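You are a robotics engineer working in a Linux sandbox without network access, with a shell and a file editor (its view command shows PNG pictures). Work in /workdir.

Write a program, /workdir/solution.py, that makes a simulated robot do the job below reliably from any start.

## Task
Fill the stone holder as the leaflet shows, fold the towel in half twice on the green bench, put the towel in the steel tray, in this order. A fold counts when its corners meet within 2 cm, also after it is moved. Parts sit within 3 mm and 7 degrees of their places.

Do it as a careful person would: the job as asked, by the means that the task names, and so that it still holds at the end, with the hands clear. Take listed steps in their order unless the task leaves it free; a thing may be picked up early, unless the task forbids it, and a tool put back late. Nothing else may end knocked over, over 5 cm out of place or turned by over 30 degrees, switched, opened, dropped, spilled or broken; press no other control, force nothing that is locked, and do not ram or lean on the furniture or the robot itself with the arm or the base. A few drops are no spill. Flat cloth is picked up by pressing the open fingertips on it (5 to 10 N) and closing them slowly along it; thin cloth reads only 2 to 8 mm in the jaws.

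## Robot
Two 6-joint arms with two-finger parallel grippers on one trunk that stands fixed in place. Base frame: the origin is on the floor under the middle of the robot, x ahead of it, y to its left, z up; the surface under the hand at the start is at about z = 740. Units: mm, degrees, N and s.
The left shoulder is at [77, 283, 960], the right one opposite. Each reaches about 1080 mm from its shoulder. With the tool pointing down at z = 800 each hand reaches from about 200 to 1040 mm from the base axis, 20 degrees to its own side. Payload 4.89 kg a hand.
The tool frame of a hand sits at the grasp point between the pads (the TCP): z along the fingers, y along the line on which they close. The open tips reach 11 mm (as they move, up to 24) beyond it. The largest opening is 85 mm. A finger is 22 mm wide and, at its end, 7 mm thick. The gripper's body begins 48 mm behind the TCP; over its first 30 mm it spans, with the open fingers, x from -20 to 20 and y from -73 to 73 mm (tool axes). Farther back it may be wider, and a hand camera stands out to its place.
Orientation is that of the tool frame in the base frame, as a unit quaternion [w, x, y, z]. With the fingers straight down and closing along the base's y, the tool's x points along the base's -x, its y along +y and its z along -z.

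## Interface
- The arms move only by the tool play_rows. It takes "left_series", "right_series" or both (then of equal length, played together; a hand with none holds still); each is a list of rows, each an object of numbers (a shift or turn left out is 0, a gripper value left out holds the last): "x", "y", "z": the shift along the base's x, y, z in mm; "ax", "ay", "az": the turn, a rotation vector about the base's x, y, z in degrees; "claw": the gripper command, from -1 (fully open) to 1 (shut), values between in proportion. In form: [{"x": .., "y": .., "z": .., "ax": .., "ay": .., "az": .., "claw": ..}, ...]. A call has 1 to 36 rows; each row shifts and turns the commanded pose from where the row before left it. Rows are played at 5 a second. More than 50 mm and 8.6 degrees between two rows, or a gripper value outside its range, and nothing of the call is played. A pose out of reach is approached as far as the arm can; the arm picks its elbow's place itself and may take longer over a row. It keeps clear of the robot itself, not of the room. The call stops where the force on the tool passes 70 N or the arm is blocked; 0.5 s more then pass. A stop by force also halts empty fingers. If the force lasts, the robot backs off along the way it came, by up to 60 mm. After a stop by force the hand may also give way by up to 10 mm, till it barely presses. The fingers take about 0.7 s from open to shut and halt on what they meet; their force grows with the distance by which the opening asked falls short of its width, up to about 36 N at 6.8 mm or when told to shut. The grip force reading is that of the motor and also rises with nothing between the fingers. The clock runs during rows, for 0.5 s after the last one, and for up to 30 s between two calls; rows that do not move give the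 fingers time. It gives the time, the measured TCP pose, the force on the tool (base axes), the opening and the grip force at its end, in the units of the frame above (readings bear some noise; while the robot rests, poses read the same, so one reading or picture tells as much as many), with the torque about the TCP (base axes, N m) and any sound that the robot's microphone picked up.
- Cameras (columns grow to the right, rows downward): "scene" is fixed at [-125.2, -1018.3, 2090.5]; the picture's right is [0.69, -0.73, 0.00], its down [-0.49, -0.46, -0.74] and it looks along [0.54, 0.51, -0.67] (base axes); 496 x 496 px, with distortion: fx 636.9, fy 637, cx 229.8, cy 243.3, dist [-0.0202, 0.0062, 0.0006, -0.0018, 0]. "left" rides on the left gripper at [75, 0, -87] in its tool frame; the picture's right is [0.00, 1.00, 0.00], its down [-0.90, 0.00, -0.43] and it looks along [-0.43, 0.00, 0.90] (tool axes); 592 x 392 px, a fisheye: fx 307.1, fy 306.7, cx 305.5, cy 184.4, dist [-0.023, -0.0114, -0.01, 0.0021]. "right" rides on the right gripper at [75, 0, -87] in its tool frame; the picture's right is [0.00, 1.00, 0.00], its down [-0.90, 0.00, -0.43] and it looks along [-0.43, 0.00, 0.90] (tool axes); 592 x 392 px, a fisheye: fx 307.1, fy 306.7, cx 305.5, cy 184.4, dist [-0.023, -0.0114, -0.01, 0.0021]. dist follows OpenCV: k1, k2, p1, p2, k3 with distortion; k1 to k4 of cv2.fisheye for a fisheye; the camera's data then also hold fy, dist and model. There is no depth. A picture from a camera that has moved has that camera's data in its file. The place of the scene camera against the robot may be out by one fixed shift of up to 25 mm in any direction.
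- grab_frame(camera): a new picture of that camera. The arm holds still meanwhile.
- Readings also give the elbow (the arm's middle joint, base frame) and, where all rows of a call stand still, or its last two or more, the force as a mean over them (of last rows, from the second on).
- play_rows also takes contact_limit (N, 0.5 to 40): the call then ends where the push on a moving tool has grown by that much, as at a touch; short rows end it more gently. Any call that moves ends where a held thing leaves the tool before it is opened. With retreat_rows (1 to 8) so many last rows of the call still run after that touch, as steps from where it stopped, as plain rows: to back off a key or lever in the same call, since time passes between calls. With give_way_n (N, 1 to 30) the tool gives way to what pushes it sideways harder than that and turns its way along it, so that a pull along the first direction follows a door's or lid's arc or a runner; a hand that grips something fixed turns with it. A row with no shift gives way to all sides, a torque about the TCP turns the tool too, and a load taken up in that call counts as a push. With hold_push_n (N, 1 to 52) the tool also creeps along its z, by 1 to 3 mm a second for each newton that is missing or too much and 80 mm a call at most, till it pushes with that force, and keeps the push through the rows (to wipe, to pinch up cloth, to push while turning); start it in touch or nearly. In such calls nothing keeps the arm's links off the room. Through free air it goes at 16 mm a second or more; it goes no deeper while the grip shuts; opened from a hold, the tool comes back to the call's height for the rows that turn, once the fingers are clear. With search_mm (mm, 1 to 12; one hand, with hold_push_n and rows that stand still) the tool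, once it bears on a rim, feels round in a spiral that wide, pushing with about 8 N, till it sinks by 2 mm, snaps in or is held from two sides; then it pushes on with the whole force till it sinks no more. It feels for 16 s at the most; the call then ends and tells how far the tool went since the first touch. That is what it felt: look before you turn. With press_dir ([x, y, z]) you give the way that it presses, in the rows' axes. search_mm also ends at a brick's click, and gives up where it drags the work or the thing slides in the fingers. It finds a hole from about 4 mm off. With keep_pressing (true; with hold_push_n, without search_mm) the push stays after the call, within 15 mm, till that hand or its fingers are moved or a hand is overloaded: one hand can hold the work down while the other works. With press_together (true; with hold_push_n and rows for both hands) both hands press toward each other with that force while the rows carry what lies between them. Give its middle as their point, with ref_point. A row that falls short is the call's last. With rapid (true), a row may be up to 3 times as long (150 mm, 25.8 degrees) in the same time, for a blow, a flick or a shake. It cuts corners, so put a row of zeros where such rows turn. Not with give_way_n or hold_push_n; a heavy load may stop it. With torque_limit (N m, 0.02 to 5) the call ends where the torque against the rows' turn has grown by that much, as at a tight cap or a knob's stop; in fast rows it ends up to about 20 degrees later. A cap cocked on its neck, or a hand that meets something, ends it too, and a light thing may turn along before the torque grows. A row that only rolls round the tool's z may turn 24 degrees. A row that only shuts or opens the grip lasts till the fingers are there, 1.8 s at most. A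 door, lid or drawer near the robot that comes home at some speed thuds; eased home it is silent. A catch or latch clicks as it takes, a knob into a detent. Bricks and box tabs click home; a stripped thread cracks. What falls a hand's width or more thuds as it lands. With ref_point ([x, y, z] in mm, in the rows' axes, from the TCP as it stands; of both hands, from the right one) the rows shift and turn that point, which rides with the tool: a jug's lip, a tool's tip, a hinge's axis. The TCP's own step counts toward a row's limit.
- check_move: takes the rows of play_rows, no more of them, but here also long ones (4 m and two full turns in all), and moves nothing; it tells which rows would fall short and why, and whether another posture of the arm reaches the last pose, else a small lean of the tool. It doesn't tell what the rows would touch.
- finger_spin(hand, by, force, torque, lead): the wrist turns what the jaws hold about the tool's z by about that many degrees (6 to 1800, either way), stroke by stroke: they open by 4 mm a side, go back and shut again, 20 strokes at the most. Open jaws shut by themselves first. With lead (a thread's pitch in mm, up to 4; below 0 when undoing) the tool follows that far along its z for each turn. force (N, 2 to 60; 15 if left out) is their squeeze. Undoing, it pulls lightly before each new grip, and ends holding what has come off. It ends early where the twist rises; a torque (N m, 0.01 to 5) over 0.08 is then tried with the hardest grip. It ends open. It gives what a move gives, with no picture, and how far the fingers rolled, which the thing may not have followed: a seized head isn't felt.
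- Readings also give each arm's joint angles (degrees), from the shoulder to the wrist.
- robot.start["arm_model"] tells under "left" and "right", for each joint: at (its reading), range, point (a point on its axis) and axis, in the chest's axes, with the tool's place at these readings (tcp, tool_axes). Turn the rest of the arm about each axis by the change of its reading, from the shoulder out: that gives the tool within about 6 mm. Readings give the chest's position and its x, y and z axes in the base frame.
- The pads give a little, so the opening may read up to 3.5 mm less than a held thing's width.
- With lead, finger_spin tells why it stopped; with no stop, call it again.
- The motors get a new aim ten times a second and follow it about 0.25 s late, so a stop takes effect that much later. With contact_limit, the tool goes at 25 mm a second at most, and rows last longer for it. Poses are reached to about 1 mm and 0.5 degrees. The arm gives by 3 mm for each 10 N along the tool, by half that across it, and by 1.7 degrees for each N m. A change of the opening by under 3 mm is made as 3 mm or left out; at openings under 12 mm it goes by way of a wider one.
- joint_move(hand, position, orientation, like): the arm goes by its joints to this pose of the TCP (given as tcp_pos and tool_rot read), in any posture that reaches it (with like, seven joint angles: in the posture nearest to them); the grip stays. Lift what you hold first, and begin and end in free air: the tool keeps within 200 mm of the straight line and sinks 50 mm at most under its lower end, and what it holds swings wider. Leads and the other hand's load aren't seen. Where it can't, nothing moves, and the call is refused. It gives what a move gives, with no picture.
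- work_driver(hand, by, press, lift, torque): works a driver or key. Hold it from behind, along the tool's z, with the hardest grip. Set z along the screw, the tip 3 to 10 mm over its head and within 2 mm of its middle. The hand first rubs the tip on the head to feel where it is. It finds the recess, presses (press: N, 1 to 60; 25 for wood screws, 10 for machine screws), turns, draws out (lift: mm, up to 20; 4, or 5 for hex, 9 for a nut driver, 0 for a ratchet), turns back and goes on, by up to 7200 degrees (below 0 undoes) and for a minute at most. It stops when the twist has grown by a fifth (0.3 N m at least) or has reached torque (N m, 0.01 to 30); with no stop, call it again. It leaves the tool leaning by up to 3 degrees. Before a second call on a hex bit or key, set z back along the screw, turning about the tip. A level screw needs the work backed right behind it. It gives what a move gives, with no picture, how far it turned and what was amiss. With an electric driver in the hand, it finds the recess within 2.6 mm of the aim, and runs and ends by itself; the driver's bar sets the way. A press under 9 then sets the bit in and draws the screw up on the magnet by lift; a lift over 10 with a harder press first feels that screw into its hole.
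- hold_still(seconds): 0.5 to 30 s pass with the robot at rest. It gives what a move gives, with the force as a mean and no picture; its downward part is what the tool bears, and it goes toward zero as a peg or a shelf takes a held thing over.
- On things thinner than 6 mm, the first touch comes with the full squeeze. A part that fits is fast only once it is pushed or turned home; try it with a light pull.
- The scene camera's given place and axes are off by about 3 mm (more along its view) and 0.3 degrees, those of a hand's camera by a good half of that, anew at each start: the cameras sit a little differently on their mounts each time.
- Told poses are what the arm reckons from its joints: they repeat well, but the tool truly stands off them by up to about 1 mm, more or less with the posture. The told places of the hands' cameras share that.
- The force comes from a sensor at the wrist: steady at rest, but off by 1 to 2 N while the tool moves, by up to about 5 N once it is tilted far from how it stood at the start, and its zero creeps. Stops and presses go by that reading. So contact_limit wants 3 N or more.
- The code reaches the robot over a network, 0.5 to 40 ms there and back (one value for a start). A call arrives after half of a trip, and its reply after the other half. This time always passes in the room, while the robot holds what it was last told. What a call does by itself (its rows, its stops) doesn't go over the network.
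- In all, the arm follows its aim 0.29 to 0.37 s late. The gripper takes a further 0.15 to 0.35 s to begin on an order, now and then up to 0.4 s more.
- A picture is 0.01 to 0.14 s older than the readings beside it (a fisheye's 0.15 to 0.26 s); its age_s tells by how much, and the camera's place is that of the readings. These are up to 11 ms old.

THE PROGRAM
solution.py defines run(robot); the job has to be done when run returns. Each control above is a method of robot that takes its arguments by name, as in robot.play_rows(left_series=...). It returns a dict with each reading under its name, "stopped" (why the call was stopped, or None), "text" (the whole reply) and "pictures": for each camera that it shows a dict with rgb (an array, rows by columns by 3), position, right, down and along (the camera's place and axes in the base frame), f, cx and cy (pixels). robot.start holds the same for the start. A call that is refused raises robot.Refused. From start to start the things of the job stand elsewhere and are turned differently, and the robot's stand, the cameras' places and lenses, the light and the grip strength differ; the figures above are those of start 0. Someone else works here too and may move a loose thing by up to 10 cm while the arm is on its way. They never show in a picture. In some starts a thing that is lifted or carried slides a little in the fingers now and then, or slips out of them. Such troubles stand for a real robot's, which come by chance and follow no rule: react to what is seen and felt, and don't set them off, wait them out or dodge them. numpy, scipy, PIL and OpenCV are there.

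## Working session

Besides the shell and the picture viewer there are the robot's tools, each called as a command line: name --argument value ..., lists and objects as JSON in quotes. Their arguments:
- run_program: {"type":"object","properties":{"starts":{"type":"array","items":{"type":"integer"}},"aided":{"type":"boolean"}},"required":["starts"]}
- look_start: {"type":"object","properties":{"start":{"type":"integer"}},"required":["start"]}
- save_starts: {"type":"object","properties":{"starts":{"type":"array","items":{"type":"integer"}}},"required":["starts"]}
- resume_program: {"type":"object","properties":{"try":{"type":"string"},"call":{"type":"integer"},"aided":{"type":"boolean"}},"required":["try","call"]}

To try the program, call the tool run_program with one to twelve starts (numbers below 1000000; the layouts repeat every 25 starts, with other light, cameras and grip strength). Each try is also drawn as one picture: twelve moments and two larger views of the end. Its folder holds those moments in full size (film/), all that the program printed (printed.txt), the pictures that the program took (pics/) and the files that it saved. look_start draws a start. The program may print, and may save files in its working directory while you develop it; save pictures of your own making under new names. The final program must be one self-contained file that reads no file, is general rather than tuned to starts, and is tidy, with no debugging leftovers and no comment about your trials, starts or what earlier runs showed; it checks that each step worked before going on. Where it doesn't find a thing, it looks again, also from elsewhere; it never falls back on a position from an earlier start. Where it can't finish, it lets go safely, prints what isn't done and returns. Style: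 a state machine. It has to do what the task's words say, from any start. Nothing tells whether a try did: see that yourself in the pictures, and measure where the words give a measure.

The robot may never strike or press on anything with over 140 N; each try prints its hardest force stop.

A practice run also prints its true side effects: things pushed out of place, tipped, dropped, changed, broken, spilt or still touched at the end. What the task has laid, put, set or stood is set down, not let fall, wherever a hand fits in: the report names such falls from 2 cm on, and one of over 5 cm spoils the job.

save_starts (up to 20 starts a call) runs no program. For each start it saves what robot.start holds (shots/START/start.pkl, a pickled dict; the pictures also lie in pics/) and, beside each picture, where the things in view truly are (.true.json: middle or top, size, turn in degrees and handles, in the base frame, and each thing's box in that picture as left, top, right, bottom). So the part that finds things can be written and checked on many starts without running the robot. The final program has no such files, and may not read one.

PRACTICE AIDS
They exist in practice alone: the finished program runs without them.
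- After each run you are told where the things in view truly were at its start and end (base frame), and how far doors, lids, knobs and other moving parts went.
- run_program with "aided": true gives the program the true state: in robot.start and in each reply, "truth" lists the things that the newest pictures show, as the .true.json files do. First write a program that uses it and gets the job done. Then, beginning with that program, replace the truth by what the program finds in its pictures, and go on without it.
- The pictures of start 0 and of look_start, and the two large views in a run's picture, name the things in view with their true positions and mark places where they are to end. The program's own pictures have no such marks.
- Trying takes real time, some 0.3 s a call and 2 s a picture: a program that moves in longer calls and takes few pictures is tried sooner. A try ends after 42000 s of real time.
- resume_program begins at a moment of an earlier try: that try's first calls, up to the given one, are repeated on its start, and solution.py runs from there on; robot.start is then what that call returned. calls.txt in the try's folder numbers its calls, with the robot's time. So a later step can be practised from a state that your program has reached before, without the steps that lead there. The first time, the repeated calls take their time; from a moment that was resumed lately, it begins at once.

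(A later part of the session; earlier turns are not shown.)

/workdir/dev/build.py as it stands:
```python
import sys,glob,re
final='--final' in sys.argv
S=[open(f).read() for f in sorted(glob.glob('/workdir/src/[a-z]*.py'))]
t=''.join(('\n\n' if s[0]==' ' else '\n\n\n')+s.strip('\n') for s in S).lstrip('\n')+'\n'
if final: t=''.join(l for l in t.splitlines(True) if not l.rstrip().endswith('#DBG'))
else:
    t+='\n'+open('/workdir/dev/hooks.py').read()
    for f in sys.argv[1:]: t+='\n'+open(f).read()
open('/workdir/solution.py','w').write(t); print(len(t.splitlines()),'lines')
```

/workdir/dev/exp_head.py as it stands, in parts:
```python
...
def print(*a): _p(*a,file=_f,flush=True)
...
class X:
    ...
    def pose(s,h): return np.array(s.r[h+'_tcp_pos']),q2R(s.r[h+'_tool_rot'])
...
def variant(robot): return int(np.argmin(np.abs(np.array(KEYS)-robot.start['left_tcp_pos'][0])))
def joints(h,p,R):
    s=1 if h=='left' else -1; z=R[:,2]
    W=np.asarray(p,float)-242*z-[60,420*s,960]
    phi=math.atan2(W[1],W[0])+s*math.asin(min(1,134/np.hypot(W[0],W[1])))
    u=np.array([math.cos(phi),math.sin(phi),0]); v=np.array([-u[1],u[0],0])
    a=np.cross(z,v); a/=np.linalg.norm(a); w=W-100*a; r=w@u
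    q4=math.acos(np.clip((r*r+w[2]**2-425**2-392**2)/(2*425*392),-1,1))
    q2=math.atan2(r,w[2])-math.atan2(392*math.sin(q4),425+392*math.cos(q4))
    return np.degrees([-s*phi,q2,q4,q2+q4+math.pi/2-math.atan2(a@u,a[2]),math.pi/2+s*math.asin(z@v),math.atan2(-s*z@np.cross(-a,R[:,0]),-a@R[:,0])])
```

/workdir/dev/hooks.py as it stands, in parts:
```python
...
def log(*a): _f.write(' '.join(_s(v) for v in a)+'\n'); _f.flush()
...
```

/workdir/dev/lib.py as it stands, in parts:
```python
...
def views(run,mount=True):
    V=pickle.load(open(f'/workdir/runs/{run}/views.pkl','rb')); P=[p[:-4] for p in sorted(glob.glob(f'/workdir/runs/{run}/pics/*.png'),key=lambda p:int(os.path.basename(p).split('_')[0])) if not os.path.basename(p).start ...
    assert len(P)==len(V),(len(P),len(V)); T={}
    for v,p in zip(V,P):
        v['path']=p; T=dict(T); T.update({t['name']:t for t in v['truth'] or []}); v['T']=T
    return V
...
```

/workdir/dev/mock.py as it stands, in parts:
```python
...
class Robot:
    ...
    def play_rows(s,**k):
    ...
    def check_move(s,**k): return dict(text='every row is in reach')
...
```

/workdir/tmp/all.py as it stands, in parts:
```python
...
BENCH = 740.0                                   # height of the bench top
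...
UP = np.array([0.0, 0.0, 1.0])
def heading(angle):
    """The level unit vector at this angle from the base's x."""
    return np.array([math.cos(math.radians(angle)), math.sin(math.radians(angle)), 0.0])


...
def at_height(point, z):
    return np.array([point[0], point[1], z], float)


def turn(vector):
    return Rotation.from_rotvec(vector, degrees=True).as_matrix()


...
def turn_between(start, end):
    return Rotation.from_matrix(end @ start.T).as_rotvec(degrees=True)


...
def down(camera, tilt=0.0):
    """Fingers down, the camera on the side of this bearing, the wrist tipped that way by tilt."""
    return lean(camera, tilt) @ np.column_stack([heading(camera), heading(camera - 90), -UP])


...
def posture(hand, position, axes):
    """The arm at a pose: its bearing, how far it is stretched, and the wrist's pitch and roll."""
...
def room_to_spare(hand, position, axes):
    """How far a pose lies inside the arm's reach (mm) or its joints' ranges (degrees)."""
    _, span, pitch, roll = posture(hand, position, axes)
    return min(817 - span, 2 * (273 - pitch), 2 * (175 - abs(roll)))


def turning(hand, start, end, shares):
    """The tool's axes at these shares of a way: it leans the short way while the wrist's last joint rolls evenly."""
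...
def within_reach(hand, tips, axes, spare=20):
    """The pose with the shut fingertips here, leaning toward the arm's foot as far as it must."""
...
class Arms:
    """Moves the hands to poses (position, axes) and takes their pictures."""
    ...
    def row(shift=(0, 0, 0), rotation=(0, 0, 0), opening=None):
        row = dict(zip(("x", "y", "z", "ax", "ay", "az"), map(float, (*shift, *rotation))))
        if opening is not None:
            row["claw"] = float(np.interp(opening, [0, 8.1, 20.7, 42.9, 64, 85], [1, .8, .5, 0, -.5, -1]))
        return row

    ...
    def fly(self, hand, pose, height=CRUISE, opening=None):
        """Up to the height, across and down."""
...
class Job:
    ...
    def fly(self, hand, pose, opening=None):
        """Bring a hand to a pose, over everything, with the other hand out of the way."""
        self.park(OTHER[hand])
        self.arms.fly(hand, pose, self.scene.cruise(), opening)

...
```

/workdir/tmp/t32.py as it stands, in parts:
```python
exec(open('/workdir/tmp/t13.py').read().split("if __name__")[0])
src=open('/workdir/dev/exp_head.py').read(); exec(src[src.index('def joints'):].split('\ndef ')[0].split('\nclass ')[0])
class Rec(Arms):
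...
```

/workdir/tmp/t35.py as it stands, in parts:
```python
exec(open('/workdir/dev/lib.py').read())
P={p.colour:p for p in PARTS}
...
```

run_program --starts '[406,413,416,421,433,434,435,436,437,438,439,441]'

```text
start 406: the program ran to its end; ended at 972 s after 529 calls; force stops 0; side effects: none; picture: runs/048_start406/film.png
truly, at the start (base frame, mm): coarse water stone middle [720.0, -101.0, 765.0], turned -85.0 degrees; medium water stone middle [722.0, -172.0, 765.0], turned -106.0 degrees; fine water stone middle [773.0, -241.0, 765.0], turned -79.0 degrees; leather strop middle [753.0, -305.0, 763.0], turned -100.0 degrees; long slip stone middle [829.0, -379.0, 762.0], turned 56.0 degrees; short slip stone middle [682.0, -367.0, 762.0], turned -128.0 degrees; rubbing stone middle [699.0, 555.0, 767.0], turned 157.0 degrees; polishing bar middle [706.0, 342.0, 770.0], turned 109.0 degrees; honing oil flask middle [745.0, 397.0, 790.0], turned 76.0 degrees; towel middle [855.0, 130.0, 742.0], its own corners [[678.0, 286.0, 741.0], [678.0, -26.0, 741.0], [1033.0, -25.0, 741.0], [1033.0, 286.0, 742.0]], 96% lying open; green bench top [985.0, 130.0, 740.0], turned -90.0 degrees; cloth tray top [934.0, 474.0, 744.0], turned -68.0 degrees
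truly, at the end (base frame, mm): coarse water stone middle [945.0, -103.0, 773.0], turned -90.0 degrees; medium water stone middle [945.0, -151.0, 773.0], turned -90.0 degrees; fine water stone middle [945.0, -194.0, 773.0], turned -90.0 degrees; leather strop middle [946.0, -237.0, 771.0], turned -90.0 degrees; long slip stone middle [983.0, -276.0, 770.0], turned 90.0 degrees; short slip stone middle [895.0, -276.0, 770.0], turned -90.0 degrees; rubbing stone middle [887.0, -321.0, 775.0], turned 90.0 degrees; polishing bar middle [944.0, -321.0, 778.0], turned 90.0 degrees; honing oil flask middle [1002.0, -321.0, 798.0], turned 74.0 degrees; towel middle [936.0, 480.0, 748.0], its own corners [[894.0, 373.0, 749.0], [888.0, 378.0, 745.0], [887.0, 378.0, 747.0], [890.0, 371.0, 747.0]], 26% lying open; green bench top [985.0, 130.0, 740.0], turned -90.0 degrees; cloth tray top [934.0, 474.0, 744.0], turned -68.0 degrees; wax tin middle [830.0, -750.0, 752.0], turned -90.0 degrees
Done: the holder is full, and the folded towel lies in the tray.

start 413: the program ran to its end; ended at 913 s after 465 calls; force stops 0; side effects: none; picture: runs/048_start413/film.png
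truly, at the start (base frame, mm): coarse water stone middle [699.0, -311.0, 765.0], turned -92.0 degrees; medium water stone middle [717.0, -400.0, 765.0], turned 86.0 degrees; fine water stone middle [754.0, -531.0, 765.0], turned -169.0 degrees; leather strop middle [700.0, -438.0, 763.0], turned -90.0 degrees; long slip stone middle [661.0, -243.0, 762.0], turned -91.0 degrees; short slip stone middle [805.0, -553.0, 762.0], turned -5.0 degrees; rubbing stone middle [675.0, 232.0, 767.0], turned 94.0 degrees; polishing bar middle [756.0, 186.0, 770.0], turned -51.0 degrees; honing oil flask middle [644.0, 494.0, 790.0], turned 13.0 degrees; towel middle [785.0, 11.0, 742.0], its own corners [[616.0, 176.0, 741.0], [601.0, -136.0, 741.0], [956.0, -152.0, 741.0], [970.0, 158.0, 742.0]], 97% lying open; green bench top [935.0, -20.0, 740.0], turned -90.0 degrees; cloth tray top [927.0, 338.0, 744.0], turned -84.0 degrees; steel tray middle [927.0, 338.0, 751.0], turned -84.0 degrees
truly, at the end (base frame, mm): coarse water stone middle [896.0, -251.0, 773.0], turned -90.0 degrees; medium water stone middle [896.0, -299.0, 773.0], turned 90.0 degrees; fine water stone middle [896.0, -343.0, 773.0], turned -90.0 degrees; leather strop middle [896.0, -385.0, 771.0], turned -90.0 degrees; long slip stone middle [933.0, -426.0, 770.0], turned -90.0 degrees; short slip stone middle [845.0, -425.0, 770.0], turned -90.0 degrees; rubbing stone middle [837.0, -469.0, 775.0], turned 90.0 degrees; polishing bar middle [892.0, -469.0, 778.0], turned -90.0 degrees; honing oil flask middle [950.0, -469.0, 798.0], turned 18.0 degrees; towel middle [925.0, 349.0, 748.0], its own corners [[842.0, 278.0, 750.0], [842.0, 269.0, 745.0], [839.0, 268.0, 747.0], [837.0, 275.0, 748.0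]], 26% lying open; green bench top [935.0, -20.0, 740.0], turned -90.0 degrees; cloth tray top [927.0, 338.0, 744.0], turned -84.0 degrees
Done: the holder is full, and the folded towel lies in the tray.

start 416: the program ran to its end; ended at 945 s after 490 calls; force stops 0; side effects: none; picture: runs/048_start416/film.png
truly, at the start (base frame, mm): coarse water stone middle [759.0, -146.0, 765.0], turned 92.0 degrees; medium water stone middle [728.0, -222.0, 765.0], turned -67.0 degrees; fine water stone middle [719.0, -299.0, 765.0], turned -88.0 degrees; leather strop middle [735.0, -437.0, 763.0], turned -118.0 degrees; long slip stone middle [727.0, -528.0, 762.0], turned 83.0 degrees; short slip stone middle [861.0, -508.0, 762.0], turned -167.0 degrees; rubbing stone middle [696.0, 264.0, 767.0], turned 115.0 degrees; polishing bar middle [683.0, 368.0, 770.0], turned -63.0 degrees; honing oil flask middle [711.0, 443.0, 790.0], turned -139.0 degrees; towel middle [830.0, 59.0, 742.0], its own corners [[652.0, 215.0, 741.0], [654.0, -97.0, 741.0], [1009.0, -95.0, 741.0], [1007.0, 216.0, 742.0]], 96% lying open; green bench top [985.0, 30.0, 740.0], turned -90.0 degrees; cloth tray top [907.0, 396.0, 744.0], turned -84.0 degrees
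truly, at the end (base frame, mm): coarse water stone middle [945.0, -203.0, 773.0], turned 90.0 degrees; medium water stone middle [945.0, -250.0, 773.0], turned -90.0 degrees; fine water stone middle [946.0, -294.0, 773.0], turned -90.0 degrees; leather strop middle [946.0, -336.0, 771.0], turned -90.0 degrees; long slip stone middle [983.0, -376.0, 770.0], turned 90.0 degrees; short slip stone middle [895.0, -377.0, 770.0], turned -90.0 degrees; rubbing stone middle [888.0, -421.0, 775.0], turned 90.0 degrees; polishing bar middle [944.0, -419.0, 778.0], turned -90.0 degrees; honing oil flask middle [1001.0, -420.0, 798.0], turned -120.0 degrees; towel middle [913.0, 406.0, 748.0], its own corners [[833.0, 320.0, 750.0], [838.0, 324.0, 745.0], [836.0, 324.0, 746.0], [830.0, 319.0, 748.0]], 26% lying open; green bench top [985.0, 30.0, 740.0], turned -90.0 degrees; cloth tray top [907.0, 396.0, 744.0], turned -84.0 degrees
Done: the holder is full, and the folded towel lies in the tray.

start 421: the program ran to its end; ended at 370 s after 219 calls; force stops 5, the hardest at 524 N; side effects: pressed on stone bench with the arm or base; picture: runs/048_start421/film.png
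truly, at the start (base frame, mm): coarse water stone middle [678.0, -173.0, 765.0], turned -79.0 degrees; medium water stone middle [671.0, -239.0, 765.0], turned -95.0 degrees; fine water stone middle [676.0, -288.0, 765.0], turned -86.0 degrees; leather strop middle [689.0, -340.0, 763.0], turned -94.0 degrees; long slip stone middle [689.0, -420.0, 762.0], turned -75.0 degrees; short slip stone middle [795.0, -425.0, 762.0], turned -103.0 degrees; rubbing stone middle [657.0, 259.0, 768.0], turned 110.0 degrees; polishing bar middle [721.0, 274.0, 771.0], turned -141.0 degrees; honing oil flask middle [671.0, 355.0, 790.0], turned -36.0 degrees; towel middle [844.0, 102.0, 742.0], its own corners [[667.0, 261.0, 741.0], [665.0, -52.0, 741.0], [1021.0, -56.0, 741.0], [1024.0, 256.0, 742.0]], 96% lying open; green bench top [935.0, 80.0, 740.0], turned -90.0 degrees; cloth tray top [906.0, 462.0, 744.0], turned -73.0 degrees
truly, at the end (base frame, mm): coarse water stone middle [896.0, -153.0, 773.0], turned -90.0 degrees; medium water stone middle [912.0, -199.0, 784.0], turned -90.0 degrees; fine water stone middle [896.0, -243.0, 773.0], turned -90.0 degrees; leather strop middle [958.0, -393.0, 775.0], turned -89.0 degrees; long slip stone middle [689.0, -420.0, 762.0], turned -75.0 degrees; short slip stone middle [795.0, -425.0, 762.0], turned -103.0 degrees; rubbing stone middle [657.0, 259.0, 768.0], turned 110.0 degrees; polishing bar middle [721.0, 274.0, 771.0], turned -141.0 degrees; honing oil flask middle [671.0, 355.0, 790.0], turned -36.0 degrees; towel middle [844.0, 102.0, 742.0], its own corners [[667.0, 261.0, 741.0], [665.0, -52.0, 741.0], [1021.0, -56.0, 741.0], [1024.0, 256.0, 742.0]], 96% lying open; green bench top [935.0, 80.0, 740.0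], turned -90.0 degrees; cloth tray top [906.0, 462.0, 744.0], turned -73.0 degrees; wax tin middle [780.0, -800.0, 752.0], turned -90.0 degrees
carry: the leather strop slipped or met something
set_down: a pose is out of the arm's reach
seek_part: the right hand was stopped on its way
seek_part: the right hand was stopped on its way
seek_part: the right hand was stopped on its way
seek_part: the right hand was stopped on its way
seek_part: the right hand was stopped on its way
seek_part: the right hand was stopped on its way
approach: the leather strop is not where it was
Not done: the leather strop into the holder, the long slip stone into the holder, the short slip stone into the holder, the rubbing stone into the holder, the polishing bar into the holder, the honing oil flask into the holder, the towel's first fold, the towel's second fold, the towel into the tray

start 433: the program ran to its end; ended at 1172 s after 627 calls; force stops 0; side effects: none; picture: runs/048_start433/film.png
truly, at the start (base frame, mm): coarse water stone middle [702.0, -232.0, 765.0], turned -106.0 degrees; medium water stone middle [682.0, -317.0, 765.0], turned -94.0 degrees; fine water stone middle [714.0, -371.0, 765.0], turned -85.0 degrees; leather strop middle [706.0, -433.0, 763.0], turned -74.0 degrees; long slip stone middle [681.0, -506.0, 762.0], turned 110.0 degrees; short slip stone middle [790.0, -531.0, 762.0], turned 48.0 degrees; rubbing stone middle [667.0, 399.0, 767.0], turned 97.0 degrees; polishing bar middle [675.0, 282.0, 770.0], turned 49.0 degrees; honing oil flask middle [685.0, 495.0, 790.0], turned -154.0 degrees; towel middle [805.0, -20.0, 742.0], its own corners [[628.0, 136.0, 741.0], [628.0, -176.0, 741.0], [983.0, -175.0, 741.0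], [983.0, 136.0, 742.0]], 96% lying open; green bench top [935.0, -20.0, 740.0], turned -90.0 degrees; cloth tray top [877.0, 324.0, 744.0], turned -103.0 degrees; steel tray middle [877.0, 324.0, 751.0], turned -103.0 degrees
truly, at the end (base frame, mm): coarse water stone middle [896.0, -253.0, 773.0], turned -90.0 degrees; medium water stone middle [896.0, -300.0, 773.0], turned -90.0 degrees; fine water stone middle [895.0, -345.0, 773.0], turned -90.0 degrees; leather strop middle [896.0, -387.0, 771.0], turned -90.0 degrees; long slip stone middle [933.0, -427.0, 770.0], turned 90.0 degrees; short slip stone middle [845.0, -426.0, 770.0], turned 90.0 degrees; rubbing stone middle [836.0, -471.0, 775.0], turned 90.0 degrees; polishing bar middle [894.0, -470.0, 778.0], turned -89.0 degrees; honing oil flask middle [952.0, -470.0, 798.0], turned -148.0 degrees; towel middle [888.0, 324.0, 748.0], its own corners [[792.0, 260.0, 750.0], [794.0, 261.0, 745.0], [793.0, 262.0, 747.0], [789.0, 261.0, 748.0]], 25% lying open; green bench top [935.0, -20.0, 740.0], turned -90.0 degrees; cloth tray top [877.0, 324.0, 744.0], turned -103.0 degrees
carry: the fine water stone slipped or met something
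carry: the fine water stone slipped or met something
approach: the rubbing stone is not where it was
Done: the holder is full, and the folded towel lies in the tray.

start 434: the program ran to its end; ended at 1111 s after 606 calls; force stops 0; side effects: none; picture: runs/048_start434/film.png
truly, at the start (base frame, mm): coarse water stone middle [713.0, -118.0, 765.0], turned -87.0 degrees; medium water stone middle [693.0, -272.0, 765.0], turned -89.0 degrees; fine water stone middle [794.0, -236.0, 765.0], turned -2.0 degrees; leather strop middle [675.0, -326.0, 763.0], turned -99.0 degrees; long slip stone middle [802.0, -458.0, 762.0], turned 29.0 degrees; short slip stone middle [656.0, -405.0, 762.0], turned -129.0 degrees; rubbing stone middle [692.0, 378.0, 767.0], turned 66.0 degrees; polishing bar middle [641.0, 458.0, 770.0], turned -93.0 degrees; honing oil flask middle [732.0, 297.0, 790.0], turned 45.0 degrees; towel middle [789.0, 68.0, 742.0], its own corners [[590.0, 193.0, 741.0], [637.0, -111.0, 742.0], [989.0, -57.0, 741.0], [940.0, 250.0, 742.0]], 96% lying open; green bench top [935.0, 80.0, 740.0], turned -90.0 degrees; cloth tray top [921.0, 396.0, 744.0], turned -108.0 degrees; steel tray middle [921.0, 396.0, 751.0], turned -108.0 degrees
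truly, at the end (base frame, mm): coarse water stone middle [895.0, -152.0, 773.0], turned -90.0 degrees; medium water stone middle [896.0, -200.0, 773.0], turned -90.0 degrees; fine water stone middle [895.0, -243.0, 773.0], turned -90.0 degrees; leather strop middle [896.0, -286.0, 771.0], turned -90.0 degrees; long slip stone middle [933.0, -327.0, 770.0], turned 90.0 degrees; short slip stone middle [846.0, -326.0, 770.0], turned -90.0 degrees; rubbing stone middle [837.0, -369.0, 775.0], turned 90.0 degrees; polishing bar middle [892.0, -370.0, 778.0], turned -90.0 degrees; honing oil flask middle [952.0, -369.0, 798.0], turned 28.0 degrees; towel middle [922.0, 407.0, 748.0], its own corners [[816.0, 366.0, 750.0], [817.0, 365.0, 745.0], [815.0, 367.0, 746.0], [813.0, 367.0, 748.0]], 25% lying open; green bench top [935.0, 80.0, 740.0], turned -90.0 degrees; cloth tray top [921.0, 396.0, 744.0], turned -108.0 degrees; wax tin middle [780.0, -800.0, 752.0], turned -90.0 degrees
insert: the long slip stone did not go into its pocket
carry: the long slip stone slipped or met something
Done: the holder is full, and the folded towel lies in the tray.

start 435: the program ran to its end; ended at 1042 s after 547 calls; force stops 0; side effects: none; picture: runs/048_start435/film.png
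truly, at the start (base frame, mm): coarse water stone middle [675.0, -160.0, 765.0], turned 101.0 degrees; medium water stone middle [702.0, -96.0, 765.0], turned 86.0 degrees; fine water stone middle [691.0, -465.0, 765.0], turned 103.0 degrees; leather strop middle [683.0, -358.0, 763.0], turned -99.0 degrees; long slip stone middle [685.0, -271.0, 762.0], turned -9.0 degrees; short slip stone middle [746.0, -269.0, 762.0], turned -167.0 degrees; rubbing stone middle [765.0, 474.0, 767.0], turned 109.0 degrees; polishing bar middle [741.0, 613.0, 770.0], turned 74.0 degrees; honing oil flask middle [746.0, 388.0, 790.0], turned 36.0 degrees; towel middle [805.0, 80.0, 742.0], its own corners [[628.0, 236.0, 741.0], [628.0, -76.0, 741.0], [983.0, -75.0, 741.0], [983.0, 236.0, 742.0]], 96% lying open; green bench top [935.0, 80.0, 740.0], turned -90.0 degrees; cloth tray top [945.0, 387.0, 744.0], turned -94.0 degrees
truly, at the end (base frame, mm): coarse water stone middle [895.0, -152.0, 773.0], turned 90.0 degrees; medium water stone middle [896.0, -200.0, 773.0], turned 90.0 degrees; fine water stone middle [896.0, -244.0, 773.0], turned 90.0 degrees; leather strop middle [895.0, -286.0, 771.0], turned -90.0 degrees; long slip stone middle [933.0, -326.0, 770.0], turned -90.0 degrees; short slip stone middle [844.0, -326.0, 770.0], turned -90.0 degrees; rubbing stone middle [836.0, -370.0, 775.0], turned 90.0 degrees; polishing bar middle [892.0, -370.0, 778.0], turned 90.0 degrees; honing oil flask middle [950.0, -371.0, 798.0], turned 43.0 degrees; towel middle [937.0, 391.0, 747.0], its own corners [[858.0, 315.0, 750.0], [847.0, 319.0, 745.0], [845.0, 319.0, 747.0], [849.0, 315.0, 748.0]], 26% lying open; green bench top [935.0, 80.0, 740.0], turned -90.0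 degrees; cloth tray top [945.0, 387.0, 744.0], turned -94.0 degrees; wax tin middle [780.0, -800.0, 752.0], turned -90.0 degrees
Done: the holder is full, and the folded towel lies in the tray.

start 436: the program ran to its end; ended at 1100 s after 600 calls; force stops 0; side effects: none; picture: runs/048_start436/film.png
truly, at the start (base frame, mm): coarse water stone middle [695.0, -218.0, 765.0], turned 110.0 degrees; medium water stone middle [707.0, -350.0, 765.0], turned -78.0 degrees; fine water stone middle [696.0, -551.0, 765.0], turned 119.0 degrees; leather strop middle [706.0, -420.0, 763.0], turned -75.0 degrees; long slip stone middle [819.0, -538.0, 762.0], turned -99.0 degrees; short slip stone middle [594.0, -471.0, 762.0], turned 169.0 degrees; rubbing stone middle [678.0, 388.0, 767.0], turned -78.0 degrees; polishing bar middle [666.0, 293.0, 770.0], turned -33.0 degrees; honing oil flask middle [697.0, 502.0, 790.0], turned 166.0 degrees; towel middle [802.0, -7.0, 742.0], its own corners [[626.0, 150.0, 741.0], [625.0, -162.0, 741.0], [980.0, -162.0, 741.0], [980.0, 149.0, 742.0]], 96% lying open; green bench top [935.0, -20.0, 740.0], turned -90.0 degrees; cloth tray top [915.0, 362.0, 744.0], turned -102.0 degrees
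truly, at the end (base frame, mm): coarse water stone middle [896.0, -252.0, 773.0], turned 90.0 degrees; medium water stone middle [896.0, -300.0, 773.0], turned -90.0 degrees; fine water stone middle [896.0, -344.0, 773.0], turned 90.0 degrees; leather strop middle [896.0, -386.0, 771.0], turned -90.0 degrees; long slip stone middle [933.0, -426.0, 770.0], turned -90.0 degrees; short slip stone middle [846.0, -425.0, 770.0], turned 90.0 degrees; rubbing stone middle [837.0, -471.0, 775.0], turned -90.0 degrees; polishing bar middle [894.0, -469.0, 778.0], turned -89.0 degrees; honing oil flask middle [952.0, -470.0, 798.0], turned 169.0 degrees; towel middle [932.0, 358.0, 748.0], its own corners [[850.0, 272.0, 748.0], [850.0, 286.0, 745.0], [848.0, 286.0, 746.0], [846.0, 274.0, 747.0]], 27% lying open; green bench top [935.0, -20.0, 740.0], turned -90.0 degrees; cloth tray top [915.0, 362.0, 744.0], turned -102.0 degrees
carry: the medium water stone slipped or met something
Done: the holder is full, and the folded towel lies in the tray.

start 437: the program ran to its end; ended at 1101 s after 608 calls; force stops 0; side effects: none; picture: runs/048_start437/film.png
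truly, at the start (base frame, mm): coarse water stone middle [683.0, -138.0, 765.0], turned -97.0 degrees; medium water stone middle [698.0, -210.0, 765.0], turned -74.0 degrees; fine water stone middle [805.0, -450.0, 765.0], turned 14.0 degrees; leather strop middle [699.0, -318.0, 763.0], turned -82.0 degrees; long slip stone middle [699.0, -384.0, 762.0], turned 87.0 degrees; short slip stone middle [660.0, -449.0, 762.0], turned -171.0 degrees; rubbing stone middle [679.0, 269.0, 767.0], turned -115.0 degrees; polishing bar middle [692.0, 349.0, 770.0], turned 45.0 degrees; honing oil flask middle [653.0, 444.0, 790.0], turned 125.0 degrees; towel middle [805.0, 80.0, 742.0], its own corners [[628.0, 236.0, 741.0], [628.0, -76.0, 741.0], [983.0, -74.0, 741.0], [983.0, 236.0, 742.0]], 96% lying open; green bench top [935.0, 80.0, 740.0], turned -90.0 degrees; cloth tray top [881.0, 447.0, 744.0], turned -77.0 degrees
truly, at the end (base frame, mm): coarse water stone middle [895.0, -152.0, 773.0], turned -90.0 degrees; medium water stone middle [896.0, -199.0, 773.0], turned -90.0 degrees; fine water stone middle [896.0, -244.0, 773.0], turned 90.0 degrees; leather strop middle [896.0, -285.0, 771.0], turned -90.0 degrees; long slip stone middle [933.0, -325.0, 770.0], turned 90.0 degrees; short slip stone middle [846.0, -325.0, 770.0], turned -90.0 degrees; rubbing stone middle [838.0, -369.0, 775.0], turned -90.0 degrees; polishing bar middle [892.0, -371.0, 778.0], turned -90.0 degrees; honing oil flask middle [951.0, -369.0, 798.0], turned 120.0 degrees; towel middle [717.0, 56.0, 741.0], its own corners [[582.0, 175.0, 741.0], [890.0, 103.0, 742.0], [892.0, 105.0, 743.0], [584.0, 177.0, 743.0]], 51% lying open; green bench top [935.0, 80.0, 740.0], turned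 -90.0 degrees; cloth tray top [881.0, 447.0, 744.0], turned -77.0 degrees; wax tin middle [780.0, -800.0, 752.0], turned -90.0 degrees
grip: the fingers met something beside the coarse water stone
Not done: the towel's second fold, the towel into the tray

start 438: the program ran to its end; ended at 938 s after 514 calls; force stops 0; side effects: none; picture: runs/048_start438/film.png
truly, at the start (base frame, mm): coarse water stone middle [699.0, -311.0, 765.0], turned -92.0 degrees; medium water stone middle [717.0, -401.0, 765.0], turned 86.0 degrees; fine water stone middle [754.0, -531.0, 765.0], turned -169.0 degrees; leather strop middle [700.0, -438.0, 763.0], turned -90.0 degrees; long slip stone middle [661.0, -244.0, 762.0], turned -91.0 degrees; short slip stone middle [805.0, -553.0, 762.0], turned -5.0 degrees; rubbing stone middle [675.0, 232.0, 767.0], turned 94.0 degrees; polishing bar middle [757.0, 185.0, 770.0], turned -51.0 degrees; honing oil flask middle [644.0, 493.0, 790.0], turned 13.0 degrees; towel middle [785.0, 11.0, 742.0], its own corners [[616.0, 175.0, 741.0], [601.0, -136.0, 741.0], [955.0, -152.0, 741.0], [970.0, 158.0, 742.0]], 97% lying open; green bench top [935.0, -20.0, 740.0], turned -90.0 degrees; cloth tray top [927.0, 337.0, 744.0], turned -84.0 degrees
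truly, at the end (base frame, mm): coarse water stone middle [895.0, -252.0, 773.0], turned -90.0 degrees; medium water stone middle [895.0, -300.0, 773.0], turned 90.0 degrees; fine water stone middle [896.0, -344.0, 773.0], turned -90.0 degrees; leather strop middle [896.0, -386.0, 771.0], turned -90.0 degrees; long slip stone middle [933.0, -426.0, 770.0], turned -90.0 degrees; short slip stone middle [844.0, -426.0, 770.0], turned -90.0 degrees; rubbing stone middle [837.0, -469.0, 775.0], turned 90.0 degrees; polishing bar middle [893.0, -471.0, 778.0], turned -91.0 degrees; honing oil flask middle [951.0, -469.0, 798.0], turned 19.0 degrees; towel middle [940.0, 339.0, 748.0], its own corners [[878.0, 239.0, 749.0], [877.0, 249.0, 745.0], [876.0, 249.0, 747.0], [875.0, 239.0, 747.0]], 26% lying open; green bench top [935.0, -20.0, 740.0], turned -90.0 degrees; cloth tray top [927.0, 337.0, 744.0], turned -84.0 degrees
grip: the fingers met something beside the medium water stone
Done: the holder is full, and the folded towel lies in the tray.

start 439: the program ran to its end; ended at 1074 s after 580 calls; force stops 0; side effects: none; picture: runs/048_start439/film.png
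truly, at the start (base frame, mm): coarse water stone middle [714.0, -133.0, 765.0], turned -86.0 degrees; medium water stone middle [712.0, -60.0, 765.0], turned 75.0 degrees; fine water stone middle [705.0, -188.0, 765.0], turned -90.0 degrees; leather strop middle [622.0, -294.0, 763.0], turned -9.0 degrees; long slip stone middle [699.0, -297.0, 762.0], turned 22.0 degrees; short slip stone middle [794.0, -407.0, 762.0], turned 72.0 degrees; rubbing stone middle [732.0, 573.0, 767.0], turned -40.0 degrees; polishing bar middle [649.0, 482.0, 770.0], turned 169.0 degrees; honing oil flask middle [645.0, 368.0, 790.0], turned 145.0 degrees; towel middle [805.0, 130.0, 742.0], its own corners [[628.0, 286.0, 741.0], [628.0, -26.0, 741.0], [983.0, -25.0, 741.0], [983.0, 286.0, 742.0]], 96% lying open; green bench top [935.0, 130.0, 740.0], turned -90.0 degrees; cloth tray top [914.0, 455.0, 744.0], turned -98.0 degrees
truly, at the end (base frame, mm): coarse water stone middle [895.0, -102.0, 773.0], turned -90.0 degrees; medium water stone middle [896.0, -151.0, 773.0], turned 90.0 degrees; fine water stone middle [896.0, -195.0, 773.0], turned -90.0 degrees; leather strop middle [895.0, -237.0, 771.0], turned -90.0 degrees; long slip stone middle [933.0, -277.0, 770.0], turned 90.0 degrees; short slip stone middle [845.0, -277.0, 770.0], turned 90.0 degrees; rubbing stone middle [837.0, -321.0, 775.0], turned 90.0 degrees; polishing bar middle [894.0, -321.0, 778.0], turned -90.0 degrees; honing oil flask middle [951.0, -321.0, 798.0], turned 137.0 degrees; towel middle [921.0, 464.0, 748.0], its own corners [[824.0, 400.0, 750.0], [826.0, 404.0, 745.0], [824.0, 405.0, 746.0], [821.0, 400.0, 748.0]], 25% lying open; green bench top [935.0, 130.0, 740.0], turned -90.0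 degrees; cloth tray top [914.0, 455.0, 744.0], turned -98.0 degrees; wax tin middle [780.0, -750.0, 752.0], turned -90.0 degrees
insert: the long slip stone did not go into its pocket
seek_part: the rubbing stone is not in sight
Done: the holder is full, and the folded towel lies in the tray.

start 441: the program ran to its end; ended at 931 s after 486 calls; force stops 0; side effects: none; picture: runs/048_start441/film.png
truly, at the start (base frame, mm): coarse water stone middle [759.0, -146.0, 765.0], turned 92.0 degrees; medium water stone middle [727.0, -222.0, 765.0], turned -67.0 degrees; fine water stone middle [718.0, -300.0, 765.0], turned -88.0 degrees; leather strop middle [735.0, -437.0, 763.0], turned -118.0 degrees; long slip stone middle [727.0, -529.0, 762.0], turned 83.0 degrees; short slip stone middle [861.0, -508.0, 762.0], turned -167.0 degrees; rubbing stone middle [697.0, 264.0, 767.0], turned 115.0 degrees; polishing bar middle [683.0, 368.0, 770.0], turned -63.0 degrees; honing oil flask middle [712.0, 443.0, 790.0], turned -139.0 degrees; towel middle [830.0, 59.0, 742.0], its own corners [[652.0, 214.0, 741.0], [654.0, -97.0, 741.0], [1009.0, -95.0, 741.0], [1007.0, 216.0, 742.0]], 96% lying open; green bench top [985.0, 30.0, 740.0], turned -90.0 degrees; cloth tray top [907.0, 396.0, 744.0], turned -84.0 degrees; steel tray middle [907.0, 396.0, 751.0], turned -84.0 degrees
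truly, at the end (base frame, mm): coarse water stone middle [946.0, -201.0, 773.0], turned 90.0 degrees; medium water stone middle [945.0, -250.0, 773.0], turned -90.0 degrees; fine water stone middle [945.0, -293.0, 773.0], turned -90.0 degrees; leather strop middle [946.0, -335.0, 771.0], turned -90.0 degrees; long slip stone middle [983.0, -376.0, 770.0], turned 90.0 degrees; short slip stone middle [894.0, -376.0, 770.0], turned -90.0 degrees; rubbing stone middle [886.0, -420.0, 775.0], turned 90.0 degrees; polishing bar middle [944.0, -420.0, 778.0], turned -90.0 degrees; honing oil flask middle [1002.0, -419.0, 798.0], turned -135.0 degrees; towel middle [904.0, 406.0, 748.0], its own corners [[824.0, 330.0, 750.0], [821.0, 327.0, 745.0], [819.0, 327.0, 747.0], [820.0, 328.0, 748.0]], 26% lying open; green bench top [985.0, 30.0, 740.0], turned -90.0 degrees; cloth tray top [907.0, 396.0, 744.0], turned -84.0 degrees
Done: the holder is full, and the folded towel lies in the tray.
```

```bash
cd /workdir
grep -n -m1 -A90 "SETBACK" runs/048_start421/log.txt | grep -v "VIEW\|neighbour\|search\|seat " | sed 's/^[0-9]*-//; s/play right://' | cut -c1-170 | head -60
```

```text
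228:SETBACK the leather strop slipped or met something
STATE recover brown
[[740.9 -325.2 831.8] 30.8 [0 -0.5 0.4]] 3    290.5
[[741 -325 931.5] 30.8 [0 -0.7 0.6]] 4    292
STATE seek_part brown
[[675.8 -415 989.3] 85.2 [0.3 -0.1 -0.2]] 3    294
[[675.7 -234.7 988.9] 85.2 [-0.2 -0.4 -0.1]] 6    296.9
[[775.6 -325.3 988.8] 85.2 [0.8 -0.4 0.5]] 3    299.3
noted brown [[726.45 -304.08 747.5] [0 1 -0] 179.56]
STATE next_part brown
STATE plan_grasp brown
plan [right 62 [0 1 0]] [[734.6 -298.02 815] [1 0 0]]
STATE approach brown
[[719.3 -304.2 867.1] 62.4 [-0.2 -0.2 1]] 7    305.9
confirm 0.95 [-0.84 0.38 0.57] [0.03 0.04 -0.01] last [0.01 -0.01 0.09] None
STATE grip brown
[[717.8 -303.3 766.4] 62.4 [0.4 0.5 1.6]] 3 contact_limit:6   312.4
confirm 0.92 [0.98 -0.14 0.14] [-0.04 -0.04 0.1] last [0.07 -0.04 -0.01] None
[[717.7 -303.4 766.5] 46 [0.5 0.3 1.5]] 3    316.1
grip 46 [-1.2 0 0.1]
STATE carry brown
[[723.5 -282.8 837.2] 46 [-0.5 -1.1 -2.2]] 30 contact_limit:15   325.2
hold 0.85 0.46 None
STATE set_down brown
[[723.7 -282.8 823.6] 46 [0.7 -0.5 -0.6]] 17 contact_limit:5 stopped in row 10 (right hand): the force on the tool changed by as much as was asked; the  329.3
[[723.7 -282.8 823.6] 62 [0 -0.6 -1.5]] 3    331
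[[719.4 -275.5 827.3] 62 [-1.1 -0.9 -2]] 4   SHORT 331.9
SETBACK a pose is out of the arm's reach
STATE recover brown
STATE seek_part brown
[[836.9 -304 866.7] 23.2 [32.3 -41.8 62.4]] 22  stopped in row 2 (right hand): the force on the tool passed its limit at 396 N (the readin SHORT 334.3
SETBACK the right hand was stopped on its way
STATE recover brown
STATE seek_part brown
[[874.4 -327.4 897.2] 64.8 [-6.6 3.1 3.7]] 19  stopped in row 2 (right hand): the force on the tool passed its limit at 476 N (the readin SHORT 336
SETBACK the right hand was stopped on its way
STATE recover brown
STATE seek_part brown
[[908.3 -344.3 881.8] 68 [44.4 -55.3 10.6]] 19  stopped in row 1 (right hand): the force on the tool passed its limit at 211 N (the readin  336.6
SETBACK the right hand was stopped on its way
STATE recover brown
STATE seek_part brown
[[959.2 -422 897.3] 61.6 [281.1 -83 62.9]] 18  stopped in row 1 (right hand): the force on the tool passed its limit at 438 N (the readin  339
SETBACK the right hand was stopped on its way
STATE recover brown
STATE seek_part brown
[[975.5 -434.2 841.5] 66.4 [5.3 -6.9 -4.7]] 17  stopped in row 3 (right hand): the force on the tool passed its limit at 524 N (the readin  340.7
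SETBACK the right hand was stopped on its way
STATE recover brown
STATE seek_part brown
[[976.9 -428.4 859] 84.8 [0.6 -5.5 -4.9]] 17  stopped in row 2 (right hand): the arm was blocked (forearm on something outside); the com SHORT 341.9
SETBACK the right hand was stopped on its way
STATE recover brown
STATE seek_part brown
[[615.6 -417.8 967.3] 85.2 [0.1 -0.2 1]] 16    345.9
[[616 -238.2 967.2] 85.2 [0.4 -0.2 0.5]] 6    348.8
[[715.4 -328.5 967.5] 85.2 [0.3 -0.5 0.3]] 3    351.2
noted brown [[945.79 -380.98 772.02] [-0.14 0.99 0.01] -36.21]
STATE next_part brown
STATE plan_grasp brown
```

View /workdir/runs/048_start421/film.png

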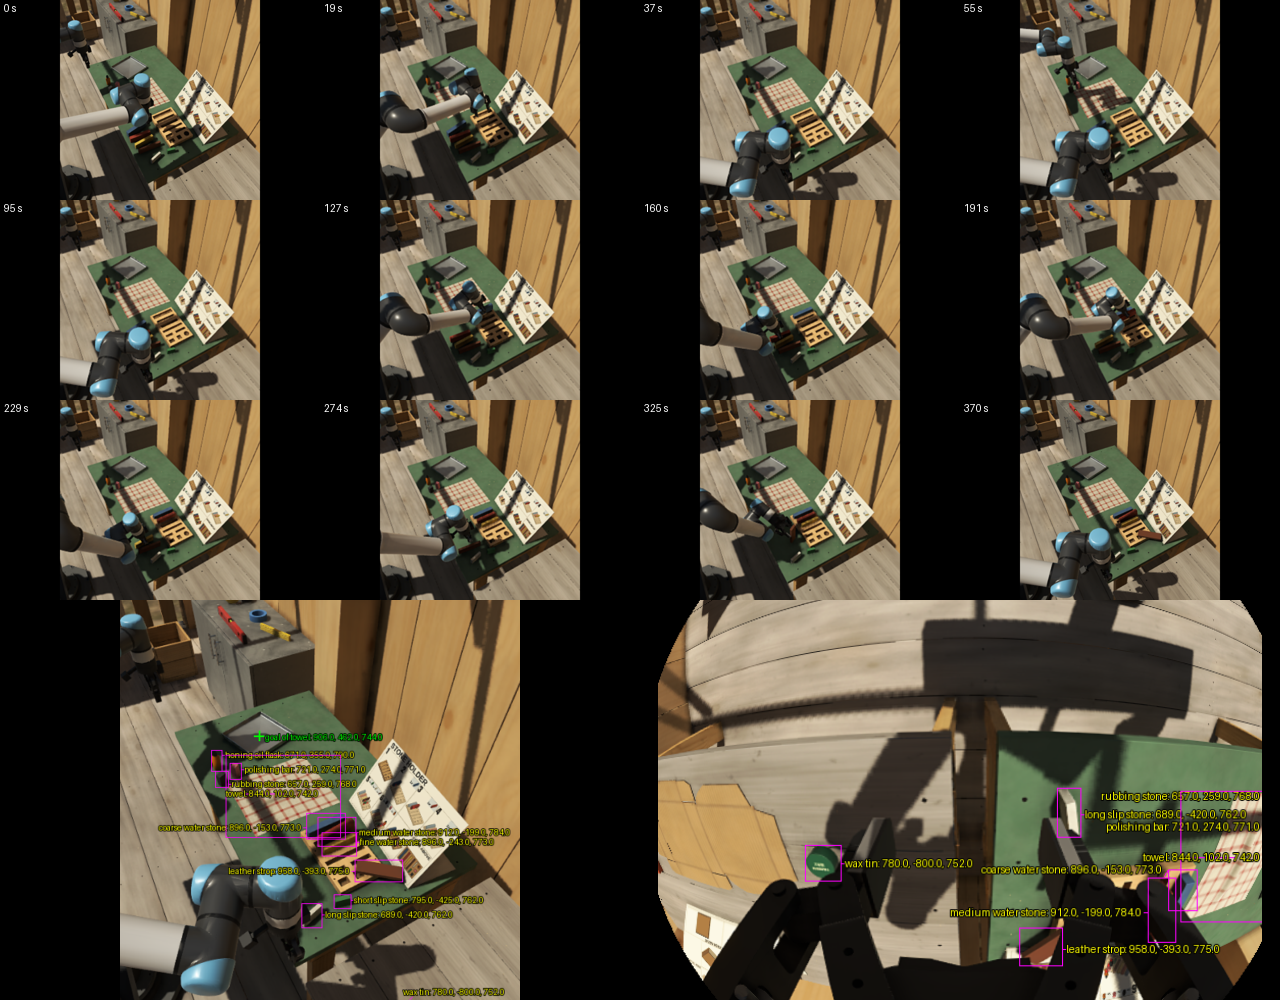

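```bash
cd /workdir; export OMP_NUM_THREADS=1; grep -n "32[0-9]\.[0-9] s\|33[0-4]\.[0-9] s" runs/048_start421/calls.txt | cut -d: -f2 | tr '\n' ';'; python3 - <<'E'
exec(open('/workdir/dev/lib.py').read())
src=open('/workdir/dev/exp_head.py').read(); exec(src[src.index('def joints'):].split('\ndef ')[0].split('\nclass ')[0])
V=views('048_start421'); v=[v for v in V if v['tag']=='carry brown'][-1]; p,R=map(np.array,v['tool']); print(p,R[:,2],R[:,0])
way=at_height(-R[:,2],0); way=way/np.linalg.norm(way)+0.4*UP; way/=np.linalg.norm(way)
for d in (0,10,25,50,100): q=np.array([723.7,-282.8,823.6])+d*way; print(d,joints('right',q,R).round(1),room_to_spare('right',q,R))
E
cat > dev/exp_j.py <<'E'
def run(robot):
    a=Arms(robot); p,R=a.pose('right'); print(p,robot.start['right_joint angles'],robot.start['right_elbow'])
    way=at_height(-R[:,2],0); way=way/np.linalg.norm(way)+0.4*UP; way/=np.linalg.norm(way)
    for rows in ([a.row(25*way)]*4,[a.row(25*UP)]*4,[a.row(-25*way)]*2):
        print(robot.check_move(right_series=rows)['text'][:420].replace('\n',' | '))
    r=robot.play_rows(right_series=[a.row(25*way)]*4); print(r['text'][:700].replace('\n',' | '))
E
python3 dev/build.py dev/exp_j.py
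```

```text
193 325.2 s play_rows;194 326.2 s hold_still;195 326.2 s grab_frame;196 329.3 s play_rows;197 331.0 s play_rows;198 331.9 s play_rows;199 334.3 s play_rows;[ 723.5 -282.9  837.3] [ 0.46 -0.78 -0.42] [ 0.21 -0.37  0.91]
0 [  18.5   51.9   97.   172.3  152.5 -115.9] 118.17557429993238
10 [  19.3   51.1   97.3  170.4  152.8 -114.2] 121.50675625617697
25 [  20.6   50.    97.7  167.3  153.2 -111.7] 126.65093419888387
50 [  22.7   48.1   98.1  161.8  153.9 -107.2] 135.58535165100034
100 [ 26.9  44.6  98.  149.7 154.7 -97.8] 154.49087344965073
1980 lines
```

resume_program --try "048_start421" --call 197

```text
start 421: the program ran to its end; ended at 332 s after 4 calls; force stops 0; side effects: none; picture: runs/049_start421/film.png
truly, at the start (base frame, mm): coarse water stone middle [678.0, -173.0, 765.0], turned -79.0 degrees; medium water stone middle [671.0, -239.0, 765.0], turned -95.0 degrees; fine water stone middle [676.0, -288.0, 765.0], turned -86.0 degrees; leather strop middle [689.0, -340.0, 763.0], turned -94.0 degrees; long slip stone middle [689.0, -420.0, 762.0], turned -75.0 degrees; short slip stone middle [795.0, -425.0, 762.0], turned -103.0 degrees; rubbing stone middle [657.0, 259.0, 768.0], turned 110.0 degrees; polishing bar middle [721.0, 274.0, 771.0], turned -141.0 degrees; honing oil flask middle [671.0, 355.0, 790.0], turned -36.0 degrees; towel middle [844.0, 102.0, 742.0], its own corners [[667.0, 261.0, 741.0], [665.0, -52.0, 741.0], [1021.0, -56.0, 741.0], [1024.0, 256.0, 742.0]], 96% lying open; green bench top [935.0, 80.0, 740.0], turned -90.0 degrees; cloth tray top [906.0, 462.0, 744.0], turned -73.0 degrees
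truly, at the end (base frame, mm): coarse water stone middle [895.0, -153.0, 773.0], turned -90.0 degrees; medium water stone middle [895.0, -200.0, 773.0], turned -90.0 degrees; fine water stone middle [896.0, -245.0, 773.0], turned -90.0 degrees; leather strop middle [733.0, -299.0, 815.0], turned 120.0 degrees; long slip stone middle [689.0, -420.0, 762.0], turned -75.0 degrees; short slip stone middle [795.0, -425.0, 762.0], turned -103.0 degrees; rubbing stone middle [657.0, 259.0, 768.0], turned 110.0 degrees; polishing bar middle [721.0, 274.0, 771.0], turned -141.0 degrees; honing oil flask middle [671.0, 355.0, 790.0], turned -36.0 degrees; towel middle [844.0, 102.0, 742.0], its own corners [[667.0, 261.0, 741.0], [665.0, -52.0, 741.0], [1021.0, -56.0, 741.0], [1024.0, 256.0, 742.0]], 96% lying open; green bench top [935.0, 80.0, 740.0], turned -90.0 degrees; cloth tray top [906.0, 462.0, 744.0], turned -73.0 degrees; stone holder leaflet middle [1129.0, -283.0, 873.0], turned -95.0 degrees
[ 723.6 -282.8  823.8] [18.6, 51.9, 0.0, 96.9, 172.1, 152.8, -115.8] [374.9, -306.9, 1222.0]
right hand would fall short: row 1, 2, 3, 4 (row 1: the arm would meet the robot's body; short by 16.0 mm and 0.0 degrees; no clear posture reaches the last pose from here; it does with the tool turned by [3.0, -5.0, 14.0] degrees about the base axes)
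right hand would fall short: row 3, 4 (row 3: the arm would meet the robot's body; short by 8.0 mm and 0.0 degrees; no clear posture reaches the last pose from here; it does with the tool turned by [3.0, -5.0, 14.0] degrees about the base axes)
every row is in reach
time: 331.9 | left_tcp_pos: [539.7, 559.6, 1030.0] | left_tool_rot: [0.0, -0.001, 1.0, 0.001] | left_contact_force: [-0.3, -0.2, 0.2] | left_moment: [0.02, -0.03, 0.0] | left_width: 85.2 | left_grip_force: 0.1 | left_joint angles: [-31.7, 0.8, 0.0, 106.0, 106.8, 90.1, -31.6] | left_elbow: [68.9, 417.0, 1385.0] | right_tcp_pos: [719.3, -275.6, 827.3] | right_tool_rot: [0.269, 0.73, -0.421, 0.466] | right_contact_force: [-1.1, -1.0, -1.6] | right_moment: [-0.19, -0.19, 0.27] | right_width: 62.0 | right_grip_force: 0.0 | right_joint angles: [19.3, 51.3, 0.0, 97.2, 170.5, 153.1, -114.3] | right_elbow: [370.9, -303.9, 1226.0] | right hand out of reach, approached as far as the arm can: row 1 (row 1: the arm would meet the robot's
```

```bash
cd /workdir; export OMP_NUM_THREADS=1; cat > dev/exp_j.py <<'E'
import re
def run(robot):
    a=Arms(robot); rec=[]
    a.play=lambda rows,**o: rec.append(rows['right'])
    a.fly('right',within_reach('right',np.array([664.6,-388,965]),down(180)),945)
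    log('FLY',robot.check_move(right_series=rec[0])['text'][:500]); log('KEYS',list(robot.check_move(right_series=rec[0]).keys()))
    a=Arms(robot); h='left'; start=a.pose(h); side=1
    W=np.array([600,280,1100.]); swing=posture(h,W-242*UP,down(180))[0]; ahead,across=heading(swing),heading(swing+90)
    def pose(phi,delta,roll):
        link=math.cos(math.radians(phi))*ahead+math.sin(math.radians(phi))*UP
        along=math.cos(math.radians(delta))*np.cross(across,link)+math.sin(math.radians(delta))*across
        x=turn(-roll*along)@-link
        return W+242*along,np.column_stack([x,np.cross(along,x),along])
    for phi in (-60,-30,0,20,40,60,80,100):
        for sign in (1,-1):
            out=[]
            for roll in range(-165,166,30):
                first=pose(phi,0,roll); sh=np.linspace(0,1,7)
                way=list(zip(start[0]+sh[:,None]*(first[0]-start[0]),turning(h,start,first,sh)))+[pose(phi,sign*d,roll) for d in range(4,80,4)]
                rows=[a.row(q[0]-p[0],turn_between(p[1],q[1])) for p,q in zip(way,way[1:])]
                t=robot.check_move(left_series=rows)['text']; m=re.search(r'row (\d+)',t)
                out.append('--' if not m else str((int(m.group(1))-6)*4)+('' if 'body' in t else '?'))
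            log('phi',phi,'pitch',round(posture(h,*pose(phi,0,0))[2]),'sign',sign,' '.join(out))
E
python3 dev/build.py dev/exp_j.py
```

```text
1997 lines
```

resume_program --try "048_start421" --call 198

```text
start 421: the program ran to its end; ended at 333 s after 194 calls; force stops 0; side effects: none; picture: runs/050_start421/film.png
truly, at the start (base frame, mm): coarse water stone middle [678.0, -173.0, 765.0], turned -79.0 degrees; medium water stone middle [671.0, -239.0, 765.0], turned -95.0 degrees; fine water stone middle [676.0, -288.0, 765.0], turned -86.0 degrees; leather strop middle [689.0, -340.0, 763.0], turned -94.0 degrees; long slip stone middle [689.0, -420.0, 762.0], turned -75.0 degrees; short slip stone middle [795.0, -425.0, 762.0], turned -103.0 degrees; rubbing stone middle [657.0, 259.0, 768.0], turned 110.0 degrees; polishing bar middle [721.0, 274.0, 771.0], turned -141.0 degrees; honing oil flask middle [671.0, 355.0, 790.0], turned -36.0 degrees; towel middle [844.0, 102.0, 742.0], its own corners [[667.0, 261.0, 741.0], [665.0, -52.0, 741.0], [1021.0, -56.0, 741.0], [1024.0, 256.0, 742.0]], 96% lying open; green bench top [935.0, 80.0, 740.0], turned -90.0 degrees; cloth tray top [906.0, 462.0, 744.0], turned -73.0 degrees
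truly, at the end (base frame, mm): coarse water stone middle [895.0, -153.0, 773.0], turned -90.0 degrees; medium water stone middle [895.0, -200.0, 773.0], turned -90.0 degrees; fine water stone middle [896.0, -245.0, 773.0], turned -90.0 degrees; leather strop middle [733.0, -299.0, 815.0], turned 120.0 degrees; long slip stone middle [689.0, -420.0, 762.0], turned -75.0 degrees; short slip stone middle [795.0, -425.0, 762.0], turned -103.0 degrees; rubbing stone middle [657.0, 259.0, 768.0], turned 110.0 degrees; polishing bar middle [721.0, 274.0, 771.0], turned -141.0 degrees; honing oil flask middle [671.0, 355.0, 790.0], turned -36.0 degrees; towel middle [844.0, 102.0, 742.0], its own corners [[667.0, 261.0, 741.0], [665.0, -52.0, 741.0], [1021.0, -56.0, 741.0], [1024.0, 256.0, 742.0]], 96% lying open; green bench top [935.0, 80.0, 740.0], turned -90.0 degrees; cloth tray top [906.0, 462.0, 744.0], turned -73.0 degrees; stone holder leaflet middle [1129.0, -283.0, 873.0], turned -95.0 degrees
```

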